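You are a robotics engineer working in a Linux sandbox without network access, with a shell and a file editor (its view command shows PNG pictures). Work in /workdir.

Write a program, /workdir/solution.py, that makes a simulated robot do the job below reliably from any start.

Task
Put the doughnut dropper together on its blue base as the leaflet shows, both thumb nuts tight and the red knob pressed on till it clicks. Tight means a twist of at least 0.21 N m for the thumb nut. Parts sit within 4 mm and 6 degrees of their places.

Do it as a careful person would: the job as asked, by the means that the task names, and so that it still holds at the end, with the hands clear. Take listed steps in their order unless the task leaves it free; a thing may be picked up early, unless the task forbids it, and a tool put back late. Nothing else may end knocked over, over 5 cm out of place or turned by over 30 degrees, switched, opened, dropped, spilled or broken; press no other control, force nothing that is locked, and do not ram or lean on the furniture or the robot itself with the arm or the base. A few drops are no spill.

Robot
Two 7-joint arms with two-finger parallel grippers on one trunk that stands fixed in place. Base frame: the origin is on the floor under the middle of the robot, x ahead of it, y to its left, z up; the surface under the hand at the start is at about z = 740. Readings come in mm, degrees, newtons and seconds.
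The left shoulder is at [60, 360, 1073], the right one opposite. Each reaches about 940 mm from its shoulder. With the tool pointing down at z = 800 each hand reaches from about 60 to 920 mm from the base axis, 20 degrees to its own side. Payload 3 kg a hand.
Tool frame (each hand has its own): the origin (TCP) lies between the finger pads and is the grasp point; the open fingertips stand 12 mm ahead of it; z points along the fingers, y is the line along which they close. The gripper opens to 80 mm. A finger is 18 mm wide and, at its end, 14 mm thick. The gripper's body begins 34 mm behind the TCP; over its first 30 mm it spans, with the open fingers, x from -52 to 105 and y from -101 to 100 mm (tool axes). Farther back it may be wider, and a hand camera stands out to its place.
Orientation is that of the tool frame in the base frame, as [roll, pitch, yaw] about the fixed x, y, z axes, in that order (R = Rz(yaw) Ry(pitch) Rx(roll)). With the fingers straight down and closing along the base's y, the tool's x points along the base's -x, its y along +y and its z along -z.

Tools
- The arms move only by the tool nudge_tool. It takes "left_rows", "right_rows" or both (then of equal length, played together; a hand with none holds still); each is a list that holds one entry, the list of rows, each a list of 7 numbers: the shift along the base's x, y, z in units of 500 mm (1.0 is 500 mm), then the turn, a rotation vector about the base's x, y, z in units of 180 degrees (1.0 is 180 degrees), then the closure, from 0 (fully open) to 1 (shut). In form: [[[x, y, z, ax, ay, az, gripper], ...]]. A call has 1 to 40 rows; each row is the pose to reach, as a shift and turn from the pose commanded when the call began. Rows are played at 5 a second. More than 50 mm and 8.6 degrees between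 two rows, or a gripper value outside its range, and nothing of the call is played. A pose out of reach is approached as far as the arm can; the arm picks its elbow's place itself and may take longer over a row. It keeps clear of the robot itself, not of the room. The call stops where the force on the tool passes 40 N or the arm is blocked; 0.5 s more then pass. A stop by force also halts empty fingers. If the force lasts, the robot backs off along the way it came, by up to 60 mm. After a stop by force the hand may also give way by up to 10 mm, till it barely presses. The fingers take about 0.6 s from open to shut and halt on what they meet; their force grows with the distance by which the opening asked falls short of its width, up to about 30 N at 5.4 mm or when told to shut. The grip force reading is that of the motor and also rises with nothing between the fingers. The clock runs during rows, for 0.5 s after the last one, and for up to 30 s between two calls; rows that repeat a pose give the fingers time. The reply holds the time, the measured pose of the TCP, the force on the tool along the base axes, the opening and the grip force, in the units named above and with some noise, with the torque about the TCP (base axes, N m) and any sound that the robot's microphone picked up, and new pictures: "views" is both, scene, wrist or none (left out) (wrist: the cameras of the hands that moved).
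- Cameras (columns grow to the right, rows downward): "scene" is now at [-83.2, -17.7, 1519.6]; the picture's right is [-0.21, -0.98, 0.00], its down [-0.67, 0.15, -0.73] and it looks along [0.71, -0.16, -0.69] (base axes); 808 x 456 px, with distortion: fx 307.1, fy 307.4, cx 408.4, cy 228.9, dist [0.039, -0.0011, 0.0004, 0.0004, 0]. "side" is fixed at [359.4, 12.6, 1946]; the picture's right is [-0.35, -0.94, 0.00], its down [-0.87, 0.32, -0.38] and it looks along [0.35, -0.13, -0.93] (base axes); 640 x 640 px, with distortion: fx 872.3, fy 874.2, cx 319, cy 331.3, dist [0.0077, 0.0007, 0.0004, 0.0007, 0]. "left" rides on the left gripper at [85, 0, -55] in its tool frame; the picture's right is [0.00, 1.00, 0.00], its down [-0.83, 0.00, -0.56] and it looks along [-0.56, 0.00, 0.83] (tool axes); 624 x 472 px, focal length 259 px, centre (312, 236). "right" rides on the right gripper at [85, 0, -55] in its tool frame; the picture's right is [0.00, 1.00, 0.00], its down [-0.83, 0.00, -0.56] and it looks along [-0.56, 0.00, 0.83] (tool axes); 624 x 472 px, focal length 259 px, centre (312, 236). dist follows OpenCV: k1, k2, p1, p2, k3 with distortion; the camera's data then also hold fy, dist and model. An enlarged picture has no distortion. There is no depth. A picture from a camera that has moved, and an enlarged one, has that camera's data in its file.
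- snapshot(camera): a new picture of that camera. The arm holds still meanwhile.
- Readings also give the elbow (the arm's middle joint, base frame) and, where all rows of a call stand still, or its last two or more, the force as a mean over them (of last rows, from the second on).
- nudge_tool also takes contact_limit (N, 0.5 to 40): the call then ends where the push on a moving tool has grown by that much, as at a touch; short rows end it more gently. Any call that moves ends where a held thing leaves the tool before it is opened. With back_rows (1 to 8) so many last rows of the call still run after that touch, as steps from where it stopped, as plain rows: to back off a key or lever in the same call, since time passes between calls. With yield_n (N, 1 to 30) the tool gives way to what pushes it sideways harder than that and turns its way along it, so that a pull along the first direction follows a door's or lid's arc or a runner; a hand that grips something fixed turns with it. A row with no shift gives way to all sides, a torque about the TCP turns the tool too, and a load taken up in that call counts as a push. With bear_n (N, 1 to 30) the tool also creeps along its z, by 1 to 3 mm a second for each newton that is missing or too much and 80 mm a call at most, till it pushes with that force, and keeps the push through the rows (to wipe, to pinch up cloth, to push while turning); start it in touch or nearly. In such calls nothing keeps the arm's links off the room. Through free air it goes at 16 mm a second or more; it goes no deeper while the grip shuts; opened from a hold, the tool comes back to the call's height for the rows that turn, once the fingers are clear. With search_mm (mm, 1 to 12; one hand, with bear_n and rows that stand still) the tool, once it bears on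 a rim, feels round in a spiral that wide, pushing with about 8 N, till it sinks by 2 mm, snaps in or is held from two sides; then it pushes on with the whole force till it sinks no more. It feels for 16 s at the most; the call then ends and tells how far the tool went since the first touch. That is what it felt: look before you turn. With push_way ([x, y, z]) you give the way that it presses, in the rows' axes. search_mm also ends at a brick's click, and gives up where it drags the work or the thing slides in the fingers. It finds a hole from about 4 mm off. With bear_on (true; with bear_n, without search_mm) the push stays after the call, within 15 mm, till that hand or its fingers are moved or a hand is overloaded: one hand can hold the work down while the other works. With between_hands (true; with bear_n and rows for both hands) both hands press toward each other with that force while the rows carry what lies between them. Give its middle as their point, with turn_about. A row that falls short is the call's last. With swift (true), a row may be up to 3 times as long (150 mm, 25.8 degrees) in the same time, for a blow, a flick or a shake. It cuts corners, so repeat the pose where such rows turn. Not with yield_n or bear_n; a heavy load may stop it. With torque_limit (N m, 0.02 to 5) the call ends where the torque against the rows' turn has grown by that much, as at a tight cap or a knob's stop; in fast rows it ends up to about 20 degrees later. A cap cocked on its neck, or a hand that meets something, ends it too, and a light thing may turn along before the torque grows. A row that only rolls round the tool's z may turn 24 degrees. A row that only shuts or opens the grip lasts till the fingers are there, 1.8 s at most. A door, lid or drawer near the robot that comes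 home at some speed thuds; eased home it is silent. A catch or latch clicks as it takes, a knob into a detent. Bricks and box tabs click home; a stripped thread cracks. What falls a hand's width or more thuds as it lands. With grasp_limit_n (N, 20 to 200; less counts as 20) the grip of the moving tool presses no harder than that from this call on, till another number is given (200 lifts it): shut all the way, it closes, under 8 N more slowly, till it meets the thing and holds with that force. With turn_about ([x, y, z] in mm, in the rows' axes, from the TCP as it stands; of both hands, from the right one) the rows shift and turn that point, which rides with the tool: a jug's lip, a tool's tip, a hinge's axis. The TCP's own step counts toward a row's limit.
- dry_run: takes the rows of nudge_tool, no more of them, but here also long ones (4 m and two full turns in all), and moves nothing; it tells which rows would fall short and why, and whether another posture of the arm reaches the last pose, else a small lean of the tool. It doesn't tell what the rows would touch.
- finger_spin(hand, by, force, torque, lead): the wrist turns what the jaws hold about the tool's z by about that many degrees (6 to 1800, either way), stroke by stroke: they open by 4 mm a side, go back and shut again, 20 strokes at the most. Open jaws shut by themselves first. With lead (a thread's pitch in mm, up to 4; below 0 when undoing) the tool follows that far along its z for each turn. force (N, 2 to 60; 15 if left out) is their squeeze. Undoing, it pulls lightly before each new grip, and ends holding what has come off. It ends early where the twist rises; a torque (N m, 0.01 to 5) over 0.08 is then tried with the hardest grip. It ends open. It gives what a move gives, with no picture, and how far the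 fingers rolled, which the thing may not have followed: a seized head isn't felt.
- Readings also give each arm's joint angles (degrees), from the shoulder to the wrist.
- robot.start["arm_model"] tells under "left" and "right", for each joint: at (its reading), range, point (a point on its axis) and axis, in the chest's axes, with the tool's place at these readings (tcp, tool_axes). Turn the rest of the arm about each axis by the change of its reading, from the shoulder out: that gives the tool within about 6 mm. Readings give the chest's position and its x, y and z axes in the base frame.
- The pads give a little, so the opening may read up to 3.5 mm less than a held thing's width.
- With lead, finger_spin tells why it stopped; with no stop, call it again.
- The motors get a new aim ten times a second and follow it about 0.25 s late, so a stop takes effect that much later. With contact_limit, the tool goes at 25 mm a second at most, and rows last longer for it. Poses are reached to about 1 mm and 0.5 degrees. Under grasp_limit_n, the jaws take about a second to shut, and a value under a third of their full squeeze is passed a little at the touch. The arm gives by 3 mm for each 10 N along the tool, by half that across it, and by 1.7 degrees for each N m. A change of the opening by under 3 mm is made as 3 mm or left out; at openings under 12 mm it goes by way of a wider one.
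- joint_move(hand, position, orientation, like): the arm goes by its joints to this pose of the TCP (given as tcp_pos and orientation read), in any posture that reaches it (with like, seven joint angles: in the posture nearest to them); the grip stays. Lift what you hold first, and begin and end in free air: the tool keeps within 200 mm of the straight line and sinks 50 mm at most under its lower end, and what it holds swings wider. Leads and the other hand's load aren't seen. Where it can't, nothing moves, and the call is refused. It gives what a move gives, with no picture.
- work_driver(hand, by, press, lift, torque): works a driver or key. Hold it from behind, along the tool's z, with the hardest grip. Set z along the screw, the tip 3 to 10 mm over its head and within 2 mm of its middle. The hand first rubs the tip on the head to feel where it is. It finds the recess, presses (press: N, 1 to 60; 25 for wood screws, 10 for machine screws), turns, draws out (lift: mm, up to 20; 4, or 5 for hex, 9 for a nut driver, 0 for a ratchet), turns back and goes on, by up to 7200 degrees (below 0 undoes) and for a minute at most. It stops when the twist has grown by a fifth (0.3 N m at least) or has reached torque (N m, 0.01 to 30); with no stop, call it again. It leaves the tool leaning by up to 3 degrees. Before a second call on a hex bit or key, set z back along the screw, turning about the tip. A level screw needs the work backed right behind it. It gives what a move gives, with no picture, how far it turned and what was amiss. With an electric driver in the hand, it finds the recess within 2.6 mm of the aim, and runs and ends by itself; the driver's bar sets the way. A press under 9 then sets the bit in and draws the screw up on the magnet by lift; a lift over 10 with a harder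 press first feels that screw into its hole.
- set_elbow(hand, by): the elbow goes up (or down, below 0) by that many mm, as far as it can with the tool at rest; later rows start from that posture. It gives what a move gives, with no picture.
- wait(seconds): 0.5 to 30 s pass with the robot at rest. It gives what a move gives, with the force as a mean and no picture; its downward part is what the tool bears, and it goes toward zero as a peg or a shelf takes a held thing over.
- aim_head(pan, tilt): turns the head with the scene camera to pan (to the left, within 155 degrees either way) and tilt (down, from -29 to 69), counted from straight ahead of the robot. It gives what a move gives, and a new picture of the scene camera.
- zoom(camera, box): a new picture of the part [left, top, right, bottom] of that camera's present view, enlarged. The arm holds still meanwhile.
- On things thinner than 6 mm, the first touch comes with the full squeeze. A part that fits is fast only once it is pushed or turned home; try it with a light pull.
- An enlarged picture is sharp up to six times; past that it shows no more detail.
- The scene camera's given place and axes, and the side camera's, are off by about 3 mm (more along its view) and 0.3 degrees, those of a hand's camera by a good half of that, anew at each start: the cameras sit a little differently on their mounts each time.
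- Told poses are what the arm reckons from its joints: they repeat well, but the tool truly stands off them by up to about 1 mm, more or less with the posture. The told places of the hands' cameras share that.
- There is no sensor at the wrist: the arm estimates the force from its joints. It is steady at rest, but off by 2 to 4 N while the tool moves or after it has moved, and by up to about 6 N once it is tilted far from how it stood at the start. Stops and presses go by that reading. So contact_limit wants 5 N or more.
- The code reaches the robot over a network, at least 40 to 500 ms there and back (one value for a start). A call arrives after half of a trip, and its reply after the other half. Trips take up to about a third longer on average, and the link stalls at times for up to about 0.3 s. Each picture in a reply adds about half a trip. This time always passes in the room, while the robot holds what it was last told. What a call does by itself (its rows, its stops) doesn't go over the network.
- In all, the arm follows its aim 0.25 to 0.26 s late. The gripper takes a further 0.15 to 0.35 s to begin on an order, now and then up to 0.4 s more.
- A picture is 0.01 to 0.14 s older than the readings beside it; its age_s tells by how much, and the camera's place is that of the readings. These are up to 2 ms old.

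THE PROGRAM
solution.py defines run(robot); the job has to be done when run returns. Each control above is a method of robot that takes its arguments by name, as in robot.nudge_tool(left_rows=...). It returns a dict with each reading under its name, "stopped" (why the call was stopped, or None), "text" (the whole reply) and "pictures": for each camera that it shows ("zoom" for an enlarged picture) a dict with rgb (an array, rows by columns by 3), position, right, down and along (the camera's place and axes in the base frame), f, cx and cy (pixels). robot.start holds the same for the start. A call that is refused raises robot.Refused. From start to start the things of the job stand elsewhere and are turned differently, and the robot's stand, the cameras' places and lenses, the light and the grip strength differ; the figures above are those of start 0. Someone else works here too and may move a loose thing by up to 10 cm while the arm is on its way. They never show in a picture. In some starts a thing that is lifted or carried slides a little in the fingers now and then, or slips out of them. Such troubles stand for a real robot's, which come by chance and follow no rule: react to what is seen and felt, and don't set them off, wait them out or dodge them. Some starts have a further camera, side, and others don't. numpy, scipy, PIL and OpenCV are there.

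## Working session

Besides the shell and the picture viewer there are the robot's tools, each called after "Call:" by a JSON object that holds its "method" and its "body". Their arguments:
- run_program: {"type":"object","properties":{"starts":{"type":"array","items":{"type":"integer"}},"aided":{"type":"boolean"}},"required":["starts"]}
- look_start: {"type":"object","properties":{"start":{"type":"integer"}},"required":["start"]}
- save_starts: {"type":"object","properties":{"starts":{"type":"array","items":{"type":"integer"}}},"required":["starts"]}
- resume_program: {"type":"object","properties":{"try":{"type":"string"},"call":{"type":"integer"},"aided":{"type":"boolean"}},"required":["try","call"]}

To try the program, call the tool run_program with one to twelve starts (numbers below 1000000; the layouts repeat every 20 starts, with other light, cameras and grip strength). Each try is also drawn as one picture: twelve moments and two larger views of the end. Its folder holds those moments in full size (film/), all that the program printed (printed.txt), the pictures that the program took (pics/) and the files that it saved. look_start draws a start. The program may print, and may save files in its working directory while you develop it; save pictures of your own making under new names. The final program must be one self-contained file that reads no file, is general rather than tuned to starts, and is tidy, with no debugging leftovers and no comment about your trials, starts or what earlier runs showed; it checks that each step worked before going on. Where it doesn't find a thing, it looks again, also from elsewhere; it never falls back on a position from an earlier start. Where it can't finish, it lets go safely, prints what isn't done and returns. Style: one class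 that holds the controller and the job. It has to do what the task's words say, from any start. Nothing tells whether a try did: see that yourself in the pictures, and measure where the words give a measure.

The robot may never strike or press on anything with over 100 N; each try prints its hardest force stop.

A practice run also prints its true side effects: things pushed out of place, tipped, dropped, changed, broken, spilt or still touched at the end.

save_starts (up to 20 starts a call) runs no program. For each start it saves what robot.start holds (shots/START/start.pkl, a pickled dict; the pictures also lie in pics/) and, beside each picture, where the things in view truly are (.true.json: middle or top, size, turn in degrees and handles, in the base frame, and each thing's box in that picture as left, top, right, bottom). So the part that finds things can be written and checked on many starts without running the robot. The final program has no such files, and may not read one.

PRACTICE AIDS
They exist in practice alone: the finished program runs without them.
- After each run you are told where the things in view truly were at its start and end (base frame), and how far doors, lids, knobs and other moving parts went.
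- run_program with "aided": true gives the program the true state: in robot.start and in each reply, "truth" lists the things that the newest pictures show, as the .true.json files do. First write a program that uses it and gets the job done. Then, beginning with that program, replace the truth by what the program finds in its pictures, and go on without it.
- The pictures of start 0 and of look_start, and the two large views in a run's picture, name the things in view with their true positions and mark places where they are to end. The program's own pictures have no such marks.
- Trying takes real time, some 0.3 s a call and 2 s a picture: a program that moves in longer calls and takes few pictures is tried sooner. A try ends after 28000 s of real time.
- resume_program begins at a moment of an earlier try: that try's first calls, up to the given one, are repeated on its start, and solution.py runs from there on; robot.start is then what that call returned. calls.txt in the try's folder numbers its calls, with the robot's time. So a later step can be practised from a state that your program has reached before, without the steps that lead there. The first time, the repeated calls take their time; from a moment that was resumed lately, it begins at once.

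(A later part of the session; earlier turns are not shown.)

```bash
cd /workdir; sed -n 1,420p src/e_job.py
```

```text
# ------------------------------------------------------------------------------------------ job

ATTEMPTS = 8
READY = 590, 90, 0    # high poses of a hand
PARKED = 380, 0, 90
SEEN = 0.45           # support from which a thing counts as seen
HOVER = 35            # height over its entry at which a part is lined up with its seat
LET_FALL = 20         # greatest height from which a part is let go over a free spot
STAGE_COST = 3        # how awkward it is to put a part down on the way; a tool that leans by 30 degrees counts 1
SEAT_WEIGHT = 1.5     # awkwardness counts so much more at a part's seat
TWISTS = [0.3] * 5 + [0.27] * 2 + [0.25] * 2   # N m asked of the wrist in turn; 0.21 counts as tight
PATCH = model(block((-130, 130), (-130, 130), (3, 4)), gap=20)   # what one look covers in a search


class Assembler:
    """Controls the robot and does the job. Whatever goes wrong in a task raises RuntimeError.

    Each part is either lost, loose at a known pose, held, or a rider of the base."""

    def __init__(self, robot):
        self.robot = robot
        self.readings = dict(robot.start)
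        self.cameras = dict(robot.start["pictures"])
        self.arms = {hand: arm_model(robot.start, hand) for hand in HANDS}
        self.mounts = {hand: CAMERA_MOUNT for hand in HANDS}
        self.closure = {hand: 0.0 for hand in HANDS}
        self.head_error = np.zeros(3)
        self.table = TABLE_HEIGHT
        self.board = thing(BOARD, None)
        self.base = thing(BASE, None)
        self.lost = [thing(step.shape, None) for step in LEAFLET]
        self.loose = []
        self.holders = []
        self.held = None
        self.failed_grips = []
        self.routes = {}
        self.clicked = False

    # ---- the robot

    def call(self, control, **arguments):
        try:
            reply = getattr(self.robot, control)(**arguments)
        except self.robot.Refused as refusal:
            raise RuntimeError(f"{control} was refused: {refusal}") from refusal
        self.readings.update(reply)
        self.clicked |= "snap" in reply["text"] or "click" in reply["text"]
        return reply

    def tool(self, hand):
        pose = shift(*self.readings[hand + "_tcp_pos"])
        pose[:3, :3] = Rotation.from_euler("xyz", self.readings[hand + "_orientation"], degrees=True).as_matrix()
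        return pose

    def opening(self, hand):
        return self.readings[hand + "_opening"]

    def holding(self, hand):
        return self.held is not None and self.held.hand == hand

    def elbow_sticks_out(self, hand):
        """Whether the elbow has swung outward, toward the zone's border."""
        return (self.readings[hand + "_joint angles"][2] > 24
                and self.overreach(np.array([self.readings[hand + "_elbow"]]), 160).any())

    def move(self, hand, poses, pace=30, settle=2, must_arrive=True, **options):
        """Moves the tool through the poses, pace mm to a row. Tells whether a touch ended the move.

        Wide turns are made in short calls, so that the elbow can be watched."""
        path = [self.tool(hand)]
        for goal in poses:
            start = path[-1]
            way, vector = goal[:3, 3] - start[:3, 3], turn_between(start, goal)
            count = int(max(length(way) / pace, length(vector) / 8)) + 1
            path += [shift(*way * share) @ turned(start, vector * share, start[:3, 3])
                     for share in np.arange(1, count + 1) / count]
        path += path[-1:] * settle
        size = 6 if length(np.array([turn_between(path[0], pose) for pose in path])).max() > 60 else 40
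        for first in range(0, len(path) - 1, size):
            origin, *stretch = path[first:first + 1 + size]
            rows = [np.r_[(pose - origin)[:3, 3] / 500, turn_between(origin, pose) / 180, self.closure[hand]].tolist()
                    for pose in stretch]
            stopped = self.call("nudge_tool", **{hand + "_rows": [rows]}, **options)["stopped"]
            if self.holding(hand) and (self.opening(hand) < 1 or "left the tool" in str(stopped)):
                part, self.held = moved(self.held.part, self.tool(hand) @ self.held.pose), None
                self.lose(part)
                raise RuntimeError("it slipped out of the fingers")
            if stopped and options:
                return True
            if stopped:
                raise RuntimeError(f"the arm was {stopped}")
            if not options and length((self.tool(hand) - stretch[-1])[:3, 3]) > 8:
                if must_arrive:
                    raise RuntimeError("the arm fell short")
                break
            if not options and self.elbow_sticks_out(hand):
                self.call("set_elbow", hand=hand, by=100)
        return False

    def set_fingers(self, hand, opening):
        self.closure[hand] = 1 - min(opening, 80) / 80
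        self.move(hand, [])

    def go_exactly(self, hand, goal):
        for _ in range(3):
            self.move(hand, [goal], pace=12)
            if length((self.tool(hand) - goal)[:2, 3]) < 0.35:
                break

    def feel(self, hand, goal, near, limit=7):
        """Goes gently toward the goal, and tells whether it came that near. An earlier touch is tried again."""
        for attempt in range(4):
            before = self.tool(hand)
            touched = self.move(hand, [goal], pace=5, settle=0, contact_limit=limit)
            if not touched or length((self.tool(hand) - goal)[:3, 3]) < near:
                return True
            if attempt and length((self.tool(hand) - before)[:3, 3]) < 1:
                break
        return False

    def picture(self, camera, points):
        """A view from a camera, enlarged to the part that shows the points."""
        told = self.cameras[camera]
        size = np.array(told["rgb"].shape[1::-1])
        pose = camera_pose(told) if camera == "scene" else self.tool(camera) @ self.mounts[camera]
        whole = Record(camera=pose, f=told["f"], centre=np.array([told["cx"], told["cy"]]))
        pixels = np.clip(project(whole, points), 0, size)
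        half = size / 2 * np.clip((np.ptp(pixels, axis=0) / size).max(), 1 / 6, 1)
        middle = np.clip((pixels.min(0) + pixels.max(0)) / 2, half, size - half)
        box = np.round(np.r_[middle - half, middle + half]).astype(int).tolist()
        zoom = self.call("zoom", camera=camera, box=box)["pictures"]["zoom"]
        if camera == "scene":
            return make_view(zoom, shift(*-self.head_error) @ camera_pose(zoom))
        enlarged = np.eye(4)
        enlarged[:3, :3] = camera_pose(zoom)[:3, :3] @ CAMERA_MOUNT[:3, :3].T
        enlarged[:3, 3] = self.tool(camera)[:3, 3]
        blockers = [thing(fingers(self.opening(camera)), self.tool(camera))]
        if self.holding(camera):
            blockers.append(thing(self.held.part.shape, self.tool(camera) @ self.held.pose))
        return make_view(zoom, enlarged @ self.mounts[camera], blockers)

    def picture_of(self, camera, item, margin):
        points = np.vstack([carry(piece.pose, piece.shape.dots) for piece in pieces([item])])
        return self.picture(camera, (points[::4, None] + margin * np.r_[np.eye(3), -np.eye(3)]).reshape(-1, 3))

    def calibrate(self, hand):
        """Finds how the camera sits on the hand, from where it sees the finger pads, till a new look agrees."""
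        self.set_fingers(hand, 80)
        pads = thing(pad_edges(self.opening(hand)), self.tool(hand))
        axes, dots = pads.pose[:3, :3], pads.shape.dots
        boxes = [carry(pads.pose, box_around(dots[dots[:, 1] * side > 0], 8)) for side in (-1, 1)]
        for _ in range(4):
            views = [self.picture(hand, box) for box in boxes]
            for view in views:
                view.blockers = []
            poses = track(pads, views, [], lattice(*[spread(8.4, 0.7)] * 3) @ axes.T, 0.7)
            pose, support = best_fit(pads, poses, views, [], [1.5] * 3 + [0.12] * 3,
                                     reach=1, axes=axes, pivot=views[0].camera[:3, 3])
            if support > SEEN:
                self.mounts[hand] = np.linalg.inv(pose) @ pads.pose @ self.mounts[hand]
                if length((pose - pads.pose)[:3, 3]) < 1:
                    return
        raise RuntimeError(f"the {hand} camera doesn't show its finger pads clearly")

    # ---- getting about

    def scene(self, *but):
        """The things whose places are known."""
        return [item for item in without([self.base, *self.loose, *self.holders], *but) if item.pose is not None]

    def terrain(self, *but):
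        return height_map(self.scene(*but), self.board if self.board.pose is not None else None, self.table)

    def zone(self):
        """The hands keep to the space over the board and before the shoulders; walls may stand beyond."""
        points = np.vstack([arm.points[0] + [[-400, -130, 0], [800, 130, 0]] for arm in self.arms.values()])
        if self.board.pose is not None:
            points[:, 0] = np.minimum(points[:, 0], 0)
            points = np.vstack([points, box_around(carry(self.board.pose, BOARD.skin), 38)])
        return points[:, :2].min(0), points[:, :2].max(0)

    def overreach(self, points, margin=0):
        """The level shifts that bring each set of points into the zone."""
        low, high = self.zone()
        return (np.maximum(low + margin - points[..., :2].min(-2), 0)
                + np.minimum(high - margin - points[..., :2].max(-2), 0))

    def trespasses(self, hand, lines):
        """Whether the arm, laid along each of the lines, leaves the zone or comes near the other, parked arm."""
        other, = without(HANDS, hand)
        parked = np.linspace(self.arms[other].points[0, :2], self.high_pose(other, *PARKED)[:2, 3], 5)
        return self.overreach(lines, 55).any(1) | (length(lines[..., None, :2] - parked).min((1, 2)) < 230)

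    def bulk(self, hand):
        """Points on all that moves with the tool."""
        widest = max(self.opening(hand), 80 * (1 - self.closure[hand]))
        load = [carry(self.held.pose, self.held.part.shape.dots)] if self.holding(hand) else []
        return np.vstack([BODY.skin, fingers(widest).skin, *load])

    def headroom(self, hand, poses, terrain):
        """How far the tool must rise from each pose to be well clear of everything."""
        return np.maximum(lift_needed(terrain, carry(poses, self.bulk(hand)), 12) + 15, 0)

    def allowed(self, hand, poses):
        """The poses, drawn into the zone and into reach."""
        poses = poses.copy()
        poses[:, :2, 3] += self.overreach(carry(poses, self.bulk(hand)))
        return within_reach(self.arms[hand], poses)

    def travel(self, hand, goal, must_arrive=True):
        """Takes the tool to the goal: straight up, over whatever is in the way, and straight down."""
        arm, terrain = self.arms[hand], self.terrain()
        ends = np.array([self.tool(hand), goal])
        joints = posture(arm, ends).joints
        count = int(max(length((ends[1] - ends[0])[:3, 3]) / 28, abs(joints[1] - joints[0]).max() / 7)) + 2
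        path = forward(arm, np.linspace(*joints, count))[0]
        path[[0, -1]] = ends
        path[:, :3, 3] = np.linspace(*ends[:, :3, 3], count)
        for _ in range(3):
            heights = path[:, 2, 3] + self.headroom(hand, path, terrain)
            heights[1:-1] = np.max([heights[:-2], heights[1:-1], heights[2:]], 0)
            path[:, 2, 3] = np.minimum(np.maximum.accumulate(heights), np.maximum.accumulate(heights[::-1])[::-1])
            path = self.allowed(hand, path)
        corners = [pose for pose in (path[0],) if pose[2, 3] > ends[0, 2, 3] + 5] * 2
        descent = [path[-1], goal] if length((path[-1] - goal)[:3, 3]) > 0.1 else []
        self.move(hand, [*corners, *path[1:], *descent], must_arrive=must_arrive)

    def travel_over(self, hand, pose, spare=0):
        """Takes the tool as near to a pose as it can come while it is well clear of everything, with mm to spare."""
        pose = raised(pose, self.headroom(hand, pose, self.terrain()) + spare)
        self.travel(hand, self.allowed(hand, pose[None])[0])

    def high_pose(self, hand, ahead, inward, yaw):
        """A pose high over the table, ahead and inward of the shoulder, with the camera turned outward by yaw."""
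        x, y, _ = self.arms[hand].points[0]
        return shift(x + ahead, y - inward * np.sign(y), self.table + 400) @ turn(z=-yaw * np.sign(y)) @ DOWN

    def swing(self, hand, goal, swivel):
        """Goes by the joints to a high pose, since rows would leave the elbow's place to chance."""
        try:
            if not self.is_parked(hand):
                self.travel(hand, self.high_pose(hand, *READY))
        except RuntimeError:
            if lift_needed(self.terrain(), carry(self.tool(hand), self.bulk(hand)), 100) > -60:
                raise
        stopped = self.call("joint_move", hand=hand, position=goal[:3, 3].tolist(),
                            orientation=Rotation.from_matrix(goal[:3, :3]).as_euler("xyz", degrees=True).tolist(),
                            like=posture(self.arms[hand], goal[None], swivel).joints[0].tolist())["stopped"]
        if stopped:
            raise RuntimeError(f"the arm was {stopped}")

    def is_parked(self, hand):
        return length((self.tool(hand) - self.high_pose(hand, *PARKED))[:3, 3]) < 30

    def park(self, hand):
        """Takes a hand out of the way and out of the head's view of the board."""
        if not self.is_parked(hand):
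            self.swing(hand, self.high_pose(hand, *PARKED), 0)

    def use(self, hand):
        """Makes room for a hand to work, and turns its elbow in."""
        self.park(*without(HANDS, hand))
        if self.readings[hand + "_joint angles"][2] > SWIVEL / 3:
            self.swing(hand, self.high_pose(hand, *READY), SWIVEL)

    def stand_over(self, hand, grip, distance=65):
        """Brings the open hand to where its camera has a good view of what it would grip at that tool pose."""
        self.use(hand)
        self.closure[hand] = 0.0
        self.travel_over(hand, grip @ shift(z=-distance))

    def stand_to_see(self, item, hands, distance, earlier=()):
        """Brings one of the hands to a clear view of a thing, unlike the earlier views. Tells which, if any."""
        target, terrain = middle_of(item), self.terrain()
        points = carry(item.pose, item.shape.dots[:60])
        turns = [turn(z=yaw) @ turn(y=lean) @ DOWN for yaw in range(0, 360, 30) for lean in (20, 0, -20)]
        aim = shift(*-carry(CAMERA_MOUNT, UP * distance))
        poses = np.array([shift(*target) @ pose @ aim for pose in turns])
        best = Record(cost=np.inf, hand=None)
        for hand in hands:
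            lifts = self.headroom(hand, poses, terrain)
            trials = raised(poses, lifts)
            arm = posture(self.arms[hand], trials)
            eyes = carry(trials, CAMERA_MOUNT[:3, 3])
            costs = arm.strain + lifts / 100 + tilt(trials @ DOWN) / 100 + 0.3 * (hand != hands[0])
            costs += length(self.overreach(carry(trials, BODY.skin))) + 5 * self.trespasses(hand, arm.line)
            for view in earlier:
                costs += 3 * np.maximum(1 - length(eyes - view.camera[:3, 3]) / (0.8 * distance), 0)
            for index in np.flatnonzero((arm.short < 1) & (costs < 5)):
                cost = costs[index] + 4 * hidden(points, eyes[index], self.scene(item)).mean()
                if cost < best.cost:
                    best = Record(cost=cost, hand=hand, pose=trials[index])
        if best.hand:
            self.use(best.hand)
            self.closure[best.hand] = 0.0
            self.travel(best.hand, best.pose, must_arrive=False)
        return best.hand

    def views_of(self, item, distance, margin):
        """Views of a thing from two sides, as far as the hands can get them."""
        views, hands = [], HANDS
        for _ in range(2):
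            hand = self.stand_to_see(item, hands, distance, views)
            if hand:
                views.append(self.picture_of(hand, item, margin))
                hands = [hand]
        return views

    # ---- finding things

    def note(self, part, pose):
        part.pose = pose
        self.lost, self.loose = without(self.lost, part), without(self.loose, part) + [part]

    def lose(self, part):
        """Counts a part as lost; it keeps its last pose as a hint."""
        self.lost, self.loose = without(self.lost, part) + [part], without(self.loose, part)

    def adopt(self, step):
        """Makes a rider of the loose part that sits in a seat; tells whether there is one."""
        for part in self.loose:
            if part.shape is step.shape and self.sits(part, step):
                self.loose = without(self.loose, part)
                self.base.riders.append(moved(part, np.linalg.inv(self.base.pose) @ part.pose))
                return True
        return False

    def disown(self):
        """Counts the last rider as a loose part again."""
        part = self.base.riders.pop()
        self.note(part, self.base.pose @ part.pose)

    def floor(self, places):
        """The places, each at the height of the table, the board or the base's plate under it."""
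        places = np.c_[places[:, :2], np.full(len(places), float(self.table))]
        for item, half, top in ((self.board, (160, 360), 0), (self.base, (55, 105), PLATE_TOP)):
            inside = (abs(carry(np.linalg.inv(item.pose), places)[:, :2]) < half).all(1)
            places[inside, 2] = item.pose[2, 3] + top
        return places

    def fallen(self, part, pose):
        """Where a part comes to when it falls straight down from a pose."""
        return shift(z=min(lift_needed(self.terrain(part), carry(pose, part.shape.dots), 1), 0)) @ pose

    def beyond_known(self, view, *but):
        """The view without the edges of the things whose places are known."""
        return explain(view, [self.board, *self.scene(*but)], self.scene(*but))

    def refind(self, item, view, span, rise=1.0):
        """The pose of a thing that has slid by up to span mm, or None if it isn't to be seen there."""
        step, others = max(1.0, 1.5 * pixel_size(view, middle_of(item))), self.scene(item)
        spin = 0 if item.shape.is_round and tilt(item.pose) < 5 else 6
        shifts = lattice(spread(span, step), spread(span, step), [0])
        poses = track(item, [view], others, shifts, step, spread(spin, 2)[:, None] * UP)
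        pose, support = best_fit(item, poses[:2], [view], others, [5, 5, rise, 0, 0, spin], reach=1.5 * step)
        return pose if support > SEEN else None

    def measure(self, item, views, span, step, turns, freedom):
        """The pose of a thing that lies within span mm and one of the turns, or None if the views don't show it.

        Of poses that fit alike, the one that accounts for more edges wins: a nut's hub tells which way up it is."""
        if not views:
            return None
        others = self.scene(item)
        poses = track(item, views, [], lattice(*[spread(span, step)] * 3), step, turns)
        overturned = [pose for pose in poses[6:] if pose[:3, 2] @ poses[0][:3, 2] < -0.9]
        fits = [fit(moved(item, pose), views, others, freedom, reach=1.5 * step) for pose in poses[:6] + overturned[:3]]
        pose = ranked((support ** 2 * sum(len(outline(moved(item, pose), view, count=4000)[0]) for view in views), pose)
                      for pose, support in fits)[0]
        pose = fit(moved(item, pose), views, others, freedom)[0]
        supports = [fit(moved(item, pose), [view], others, [0.7] * 3 + [0] * 3)[1] for view in views]
        return pose if np.mean(supports) > 1.15 * SEEN and min(supports) > 0.7 * SEEN else None

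    def find_base(self):
        """Finds the base from the head, which turns to other sides if it must. Returns the view that shows it."""
        places = lattice(np.arange(350, 1050, 5.0), np.arange(-650, 650, 5.0), [self.table + BOARD_THICKNESS])
        pan, slope = self.readings["head pan, tilt"]
        for aim in (None, (0, 45), (pan - 35, slope), (pan + 35, slope)):
            if aim:
                self.cameras["scene"] = self.call("aim_head", pan=aim[0], tilt=aim[1])["pictures"]["scene"]
            view = self.picture("scene", box_around(places, 0))
            poses = search(self.base, view, places, 5, resting_poses(BASE, [0]))
            pose, support = best_fit(self.base, poses[:4], [view], [], [5, 5, 1, 0, 0, 4], reach=5)
            if support > SEEN:
                self.base.pose = pose
                return view
        raise RuntimeError("the blue base is nowhere to be seen")

    def measure_base(self):
        """Measures the base, height and all, with a hand."""
        views = self.views_of(self.base, 230, 30)
        pose = self.measure(self.base, views, 25, 2.5, spread(3, 1.5)[:, None] * UP, [5, 5, 5, 0, 0, 3])
        if pose is None:
            raise RuntimeError("the hand doesn't see the base where the head did")
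        self.base.pose = pose

    def board_view(self):
        for hand in HANDS:
            self.park(hand)
        return self.picture("scene", box_around(carry(self.board.pose, BOARD.skin), 50))

    def sighting(self, part, view, places, tilts):
        """The likeliest pose of a part that rests at one of the places, and its support.

        places(step) gives them at a spacing."""
        step = float(np.clip(part.shape.radius / 12, 3, 5))
        places, poses = places(step), resting_poses(part.shape, tilts)
        if part.shape is BRIDGE:
            poses += [shift(z=REST_HEIGHT) @ pose for pose in poses]
        poses = search(part, view, places[in_picture(view, places)], step, poses)
        spin = 0 if part.shape.is_round and not any(tilts) else 4
        poses = poses[:1 if part.shape is LEANING_ROD else 6]
        return best_fit(part, poses, [view], self.scene(), [5, 5, 1, 0, 0, spin], reach=3)

    def find_board(self, view):
        """Finds the board under the base. Its size in the view tells better than the base's how far away both are."""
        eye, foot = view.camera[:3, 3], self.base.pose[:3, 3]
        places = foot + lattice(spread(200, 7), spread(250, 7), [0])
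```

```bash
cd /workdir; sed -n 421,760p src/e_job.py
```

```text
        poses = search(self.board, view, places, 7, [turn(z=angle) for angle in spread(45, 1.5)])
        pose, support = best_fit(self.board, poses[:3], [view], [self.base], [15, 15, 15, 0, 0, 4], reach=12)
        if support < SEEN:
            raise RuntimeError("the board can't be made out")
        self.board.pose = pose
        self.base.pose[:3, 3] = eye + (foot - eye) * (pose[2, 3] - eye[2]) / (foot[2] - eye[2])

    def find_kit(self):
        """Finds the base, the board and the parts that stand on it, and sets the head's view right by the base."""
        for hand in HANDS:
            self.park(hand)
        self.find_board(self.find_base())
        view = self.beyond_known(self.board_view())
        for part in sorted(self.lost, key=lambda part: -part.shape.radius):
            pose, support = self.sighting(part, view, self.places_on_board, [0])
            if support > SEEN:
                self.note(part, pose)
                holders = [thing(part.shape.holder, pose)] if part.shape.holder else []
                self.holders += holders
                view = explain(view, [part, *holders], self.scene())
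        seen = self.base.pose
        self.measure_base()
        error = (seen - self.base.pose)[:3, 3]
        for item in [self.board, *self.scene(self.base)]:
            item.pose = shift(*-error) @ item.pose
        self.head_error += error
        self.board.pose[2, 3] = self.base.pose[2, 3]
        self.table = self.base.pose[2, 3] - BOARD_THICKNESS

    def places_on_board(self, step):
        return self.floor(carry(self.board.pose, lattice(spread(180, step), spread(380, step), [0])))

    def places_around(self, spot, step):
        """Places near a spot: on the floor, and again on top of whatever stands there."""
        places = self.floor(spot + lattice(spread(170, step), spread(170, step), [0]))
        rises = lift_needed(self.terrain(), places[:, None], 2)
        return np.vstack([places, (places + rises[:, None] * UP)[rises > 8]])

    def leads(self, part):
        """Poses near which a lost part may be: under its last place, and wherever something like it is seen."""
        spots = list(carry(self.board.pose, lattice([-420, -140, 140], [-320, 0, 320], [0])))
        if part.pose is not None:
            last = middle_of(part)
            spots = sorted([self.floor(last[None])[0], *spots], key=lambda spot: length((spot - last)[:2]))
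            step = LEAFLET[len(self.base.riders)]
            in_line = step.shape is part.shape and length((self.seat_pose(step)[:3, 3] - last)[:2]) < 15
            yield from [self.seat_pose(step)] * int(in_line) + [self.fallen(part, part.pose)]
        for spot, by_hand in [(spot, way) for group in (spots[:1], spots[1:]) for way in (0, 1) for spot in group]:
            patch = thing(PATCH, shift(*spot))
            for hand in () if by_hand else HANDS:
                self.park(hand)
            camera = self.stand_to_see(patch, HANDS, 340) if by_hand else "scene"
            if camera:
                view = self.beyond_known(self.picture_of(camera, patch, 40 + part.shape.radius))
                for shape in [part.shape] + [LEANING_ROD] * (part.shape is PLUNGER and spot is spots[0]):
                    places = partial(self.places_around, spot)
                    pose, support = self.sighting(thing(shape, part.pose), view, places, shape.tilts)
                    if support > SEEN / 2:
                        yield pose

    def inspect(self, part, lead):
        """Tells from a close look whether a part lies near a pose, however it is turned, and notes where."""
        shape, hint = part.shape, part.pose
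        self.note(part, lead)
        views = [self.beyond_known(view, part) for view in self.views_of(part, 150 + shape.radius, 30)]
        step = float(np.clip(shape.radius / 12, 2, 5))
        angle = np.degrees(2.2 * step / shape.radius)
        if shape.is_round:
            turns = lattice(spread(180, angle), spread(180, angle), [0])
            turns = turns[length(turns) < (95 if shape.reversible else 181)]
        else:
            turns = lattice(spread(32, angle), spread(32, angle), spread(90 if 10 < tilt(lead) < 85 else 32, angle))
        pose = self.measure(part, views, 20 + step, step, turns @ lead[:3, :3].T, [5, 5, 5, 8, 8, 8])
        part.pose = hint if pose is None else pose
        if pose is None:
            self.lose(part)
        return pose is not None

    def survey(self):
        """Looks over the board, and searches for whatever isn't where it was. A part that only perches on top
        of the others may have been knocked off."""
        view, last = self.board_view(), LEAFLET[max(len(self.base.riders) - 1, 0)]
        doubtful = last.shape is HOPPER or (last.shape is KNOB and not self.clicked)
        if doubtful:
            self.disown()
        if self.refind(self.base, view, 4) is None:
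            self.find_base()
            self.measure_base()
        for part in self.loose:
            if self.refind(part, view, 5) is None:
                self.lose(part)
        if doubtful:
            self.adopt(last)
        self.find_lost()

    def find_lost(self):
        for part in self.lost:
            if not any(self.inspect(part, lead) for lead in self.leads(part)):
                print(f"The {part.shape.name} is nowhere to be seen.")

    def follow_base(self, hand):
        """Measures the base and what is built on it again, from where the hand is."""
        self.base.pose[2, 3] = self.board.pose[2, 3]
        pose = self.refind(self.base, self.picture_of(hand, self.base, 15), 10, rise=0.3)
        if pose is None:
            raise RuntimeError("the base isn't where it was")
        self.base.pose = pose

    def refit(self, hand, part, others, play):
        """The pose of a part on the base that may be off by play mm along each axis, or None if it isn't seen there."""
        view = self.picture_of(hand, part, 12)
        shifts = lattice(*[spread(span, 1) for span in play])
        poses = track(part, [view], others, shifts, 1, spread(0 if part.shape.is_round else 24, 2)[:, None] * UP)
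        pose, support = best_fit(part, poses[:3], [view], others, [*np.divide(play, 3), 1, 1, 2])
        return pose if support > SEEN else None

    def follow_rider(self, hand, rider, play=(5, 5, 0.9)):
        """Measures a mounted part again; tells whether it is seen."""
        others = [thing(BASE, self.base.pose, without(self.base.riders, rider)), *self.scene(self.base)]
        pose = self.refit(hand, moved(rider, self.base.pose @ rider.pose), others, play)
        if pose is not None:
            rider.pose = np.linalg.inv(self.base.pose) @ pose
        return pose is not None

    def follow_held(self):
        """Looks how the part now sits between the fingers, and tells by how many degrees it has turned there."""
        hand, part = self.held.hand, self.held.part
        tool = self.tool(hand)
        part.pose = tool @ self.held.pose
        axes, pivot, fits = tool[:3, :3], tool[:3, 3], []
        for swing, step, margin in ((16, 1, 12), (100, 2, 2 * part.shape.radius)):
            view = self.picture_of(hand, part, margin)
            del view.blockers[1:]
            shifts = lattice(spread(10 * step, step), spread(2, step), spread(10 * step, step)) @ axes.T
            angles = lattice(spread(swing, 2 * step), spread(0 if part.shape.is_round else 24, 3 * step))
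            turns = [turn_between(np.eye(4), turn(*pitch * axes[:, 1]) @ turn(*spin * part.pose[:3, 2]))
                     for pitch, spin in angles]
            poses = track(part, [view], self.scene(), shifts, step, turns, pivot)
            fits.append(best_fit(part, poses[:4], [view], self.scene(), [3, 0.7, 3, 2, 4, 2],
                                 reach=2.5 * step, axes=axes, pivot=pivot))
            if fits[0][1] > 1.35 * SEEN:
                break
        pose, support = max(fits, key=lambda result: result[1])
        if support < SEEN:
            raise RuntimeError("it can't be made out between the fingers")
        self.held.pose = np.linalg.inv(tool) @ pose
        return length(turn_between(part.pose, pose))

    # ---- choosing grips

    def room_for(self, tools, tips, own, terrain, slack):
        """How far each tool pose is best lifted, by slack mm at the most, and what its lack of room costs.

        tips holds the points of each pose's fingers, and own is the height map of the part that they grip."""
        body, tips = (np.stack([carry(tools, points), carry(tools @ BACK, points)]) for points in (BODY.skin, tips))

        def lift(body_margin, tip_margin, tip_gap):
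            return np.maximum(lift_needed(terrain, body, body_margin) + body_margin - 2,
                              lift_needed(terrain, tips, tip_margin) + tip_gap).max(0)

        roomy, tight, bare = lift(12, 6, 0.5), lift(5, 2, 0.5), lift(3, 0, -1.2)
        lifts = np.where(tight < slack, np.maximum(tight, 0), 0)
        costs = 0.7 * (roomy > lifts) + 4 * (tight > lifts) + (lifts > 0) * (1.5 + lifts / 12)
        costs[(bare > lifts) | self.overreach(body).any((0, 2))] = np.inf
        costs[np.maximum(lift_needed(own, body[1], 2), lift_needed(own, tips[1], 2)) >= 0] = np.inf
        return lifts, costs

    def arm_costs(self, hand, tools, rises, terrain):
        """How awkward it is for an arm to reach each of the tool poses and to rise from there."""
        low, high = (posture(self.arms[hand], poses) for poses in (tools, raised(tools, rises)))
        blocked = (lift_needed(terrain, low.line, 55) > -55) | self.trespasses(hand, low.line)
        costs = np.maximum(low.strain, high.strain) + length(self.overreach(low.elbow[:, None], 160)) / 5
        return np.where(blocked | (np.maximum(low.short, high.short) > 1), np.inf, costs)

    def ways(self, shape, pose, terrain, grips, rise=45, slack=0):
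        """For each hand (rows) and grip, the least awkward way of holding a part at a pose and rising from there.

        The part may be turned by its symmetries, and held up to slack mm higher. Gives costs, lifts and its poses."""
        size = len(HANDS), len(grips)
        best = Record(costs=np.full(size, np.inf), lifts=np.zeros(size), poses=np.zeros((*size, 4, 4)))
        level = pose[:3, :3].T @ UP
        if shape.is_round and abs(level[2]) < 0.999:
            pose = pose @ turn(z=np.degrees(np.arctan2(level[1], level[0])))
        parts = pose @ shape.symmetries
        tools = parts @ np.array([grip.pose for grip in grips])[:, None]
        above = lift_needed(terrain, carry(tools, BODY_CORNERS), 0) < slack
        which, spin = np.nonzero(above & (tilt(tools @ DOWN) < 76))
        if not len(which):
            return best
        tools, tips = tools[which, spin], np.array([fingers(grip.opening).skin for grip in grips])[which]
        lifts, costs = self.room_for(tools, tips, height_map([thing(shape, pose)], None, 0), terrain, slack)
        costs += (tilt(tools @ DOWN) / 30) ** 2
        for failed in self.failed_grips:
            alike = (tools[:, :3, 2] @ failed[:3, 2] > 0.95) & (tools[:, :3, 0] @ failed[:3, 0] > 0.9)
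            costs += 4 * (alike & (length((tools - failed)[:, :3, 3]) < 20))
        tools, which, spin, lifts, costs = (values[costs < np.inf] for values in (tools, which, spin, lifts, costs))
        for row, hand in enumerate(HANDS if len(costs) else ()):
            totals = costs + self.arm_costs(hand, raised(tools, lifts), np.maximum(rise - lifts, 0), terrain)
            for k in np.argsort(-totals):
                best.costs[row, which[k]], best.lifts[row, which[k]] = totals[k], lifts[k]
                best.poses[row, which[k]] = raised(parts[spin[k]], lifts[k])
        return best

    def seat_pose(self, step):
        pose = self.base.pose @ shift(0, step.y, step.height)
        if step.host:
            host = self.rider(step.host)
            pose[:2, 3] = carry(self.base.pose @ host.pose, UP * host.shape.skin[:, 2].max())[:2]
        return pose

    def sits(self, part, step):
        """Whether a part's pose is that of its seat."""
        seats = self.seat_pose(step) @ part.shape.symmetries
        gap = middle_of(part) - carry(seats[0], part.shape.middle)
        axes = [2] if part.shape.is_round else [1, 2]
        agreement = (seats[:, :3, axes] * part.pose[:3, axes]).sum(1).min(1).max()
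        return length(gap[:2]) < 3.3 and abs(gap[2]) < 3.5 and agreement > np.cos(np.radians(3.5))

    def rider(self, shape):
        return next(rider for rider in self.base.riders if rider.shape is shape)

    def free_spots(self, part, count):
        """Roomy places on the board, or on the table just before it, that are near to both arms."""
        bare = height_map([], self.board, self.table)[0]
        taken = cv2.dilate((self.terrain(part)[0] > bare).astype(np.uint8), np.ones((5, 5), np.uint8))
        room = cv2.distanceTransform(1 - taken, cv2.DIST_L2, 3)
        width = part.shape.radius
        local = np.vstack([lattice(spread(150 - width, 15), spread(330 - width, 15), [0]),
                           lattice([-200 - width], spread(300, 15), [0])])
        places = carry(self.board.pose, local)
        far = np.max([length((places - arm.points[0])[:, :2]) for arm in self.arms.values()], 0)
        spare = room[map_cells(places)] - width
        merit = np.minimum(spare, 110) - 0.4 * np.maximum(far - 700, 0) - 25 * (local[:, 0] < -160)
        merit[spare < 20] = -np.inf
        spots = []
        while len(spots) < count and merit.max() > -np.inf:
            spots.append(places[merit.argmax()])
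            merit[length(places - spots[-1]) < 90] = -np.inf
        return self.floor(np.array(spots).reshape(-1, 3))

    def ways_into(self, step, terrain, grips):
        return self.ways(step.shape, self.seat_pose(step), terrain, grips, step.entry - step.height + HOVER, step.slack)

    def stages(self, part, step):
        """Ways for a part to rest on free spots, the best first, each with the cost of going on to its seat."""
        shape, terrain = part.shape, self.terrain(part)
        tilts = [angle for angle in shape.tilts if angle < 100 or not step]
        rests = resting_poses(shape, tilts, 0.8 * max(shape.radius, 30))
        poses = [shift(*spot) @ rest for spot in self.free_spots(part, 3) for rest in rests]
        values = np.array([tilt(pose) / 30 for pose in poses])
        if step and poses:
            ways = [self.ways(shape, pose, terrain, shape.grips, slack=LET_FALL) for pose in poses]
            puts = np.array([way.costs for way in ways])
            takes = np.where([way.lifts > 0 for way in ways], np.inf, puts + [grip.cost for grip in shape.grips])
            onward = SEAT_WEIGHT * self.ways_into(step, terrain, shape.grips).costs
            for _ in range(3):
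                values = (takes + onward).min((1, 2)) + STAGE_COST
                onward = np.minimum(onward, (puts + values[:, None, None]).min(0))
        return [(values[k], poses[k]) for k in np.argsort(values)]

    def plan(self, part, step):
        """Chooses the hand and the grip that bring a part to its seat, or else to a better place to take it from.

        A part that is held keeps its hand and grip. Without a step it is only to be put down."""
        shape, terrain = part.shape, self.terrain(part)
        if self.held:
            grips = [Record(pose=np.linalg.inv(self.held.pose), opening=self.held.opening)]
            takes = np.array([[0 if self.holding(hand) else np.inf] for hand in HANDS])
            starts = np.tile(part.pose, (len(HANDS), 1, 1, 1))
        else:
            ways = self.ways(shape, part.pose, terrain, shape.grips)
            usable = np.flatnonzero(ways.costs.min(0) < np.inf)
            if not len(usable):
                raise RuntimeError("no hand can get at it")
            grips, starts = [shape.grips[k] for k in usable], ways.poses[:, usable]
            takes = ways.costs[:, usable] + [grip.cost for grip in grips]

        def choice(ways, weight, value, final):
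            totals = takes + weight * ways.costs + value
            index = np.unravel_index(totals.argmin(), totals.shape)
            return Record(cost=totals[index], hand=HANDS[index[0]], grip=grips[index[1]],
                          start=starts[index], end=ways.poses[index], lift=ways.lifts[index], final=final)

        best = choice(self.ways_into(step, terrain, grips), SEAT_WEIGHT, 0, True) if step else Record(cost=np.inf)
        if best.cost > takes.min() + 2 * STAGE_COST:
            key = id(part), id(step)
            self.routes[key] = self.routes.get(key) or self.stages(part, step)
            for value, pose in self.routes[key]:
                if takes.min() + value < best.cost:
                    option = choice(self.ways(shape, pose, terrain, grips, slack=LET_FALL), 1, value, False)
                    best = min(best, option, key=lambda entry: entry.cost)
        if best.cost == np.inf:
            raise RuntimeError("no hand can bring it on from where it is")
        return best

    # ---- handling

    def take(self, part, step):
        """Looks at a part from close by and picks it up."""
        plan = self.plan(part, step)
        for _ in range(3):
            hand = plan.hand
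            self.stand_over(hand, plan.start @ plan.grip.pose)
            pose = self.refind(part, self.picture_of(hand, part, 22), 16)
            if pose is None:
                self.lose(part)
                raise RuntimeError("it isn't where it was")
            part.pose = pose
            plan = self.plan(part, step)
            if plan.hand == hand:
                break
        hand, grip = plan.hand, plan.grip
        self.use(hand)
        try:
            self.reach_for(hand, plan.start @ grip.pose, grip.opening)
            self.set_fingers(hand, 0)
            if not -4.5 < self.opening(hand) - grip.width < 2.5 or self.opening(hand) < 1:
                self.let_go(hand, grip.opening)
                raise RuntimeError("the fingers didn't close on it as they should")
        except RuntimeError:
            self.failed_grips.append(plan.start @ grip.pose)
            self.lose(part)
            raise
        inside = np.linalg.inv(self.tool(hand)) @ plan.start
        inside[1, 3] = np.linalg.inv(grip.pose)[1, 3]
        self.held = Record(hand=hand, part=part, pose=inside, opening=grip.opening)
        self.loose, self.clicked = without(self.loose, part), False
        if 35 < tilt(part.pose) < 145:
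            self.draw_out()
        for _ in range(5):
            self.move(hand, [shift(z=45) @ self.tool(hand)], pace=15, settle=0)
            if self.follow_held() < 8:
                break

    def draw_out(self):
        """Draws the held part sideways, by the least way, from under whatever stands over it."""
        hand, terrain = self.held.hand, self.terrain()
        points = carry(self.tool(hand), self.bulk(hand))
        if lift_needed(terrain, points, 0) > 25:
            shifts = lattice(spread(100, 10), spread(100, 10), [4])
```

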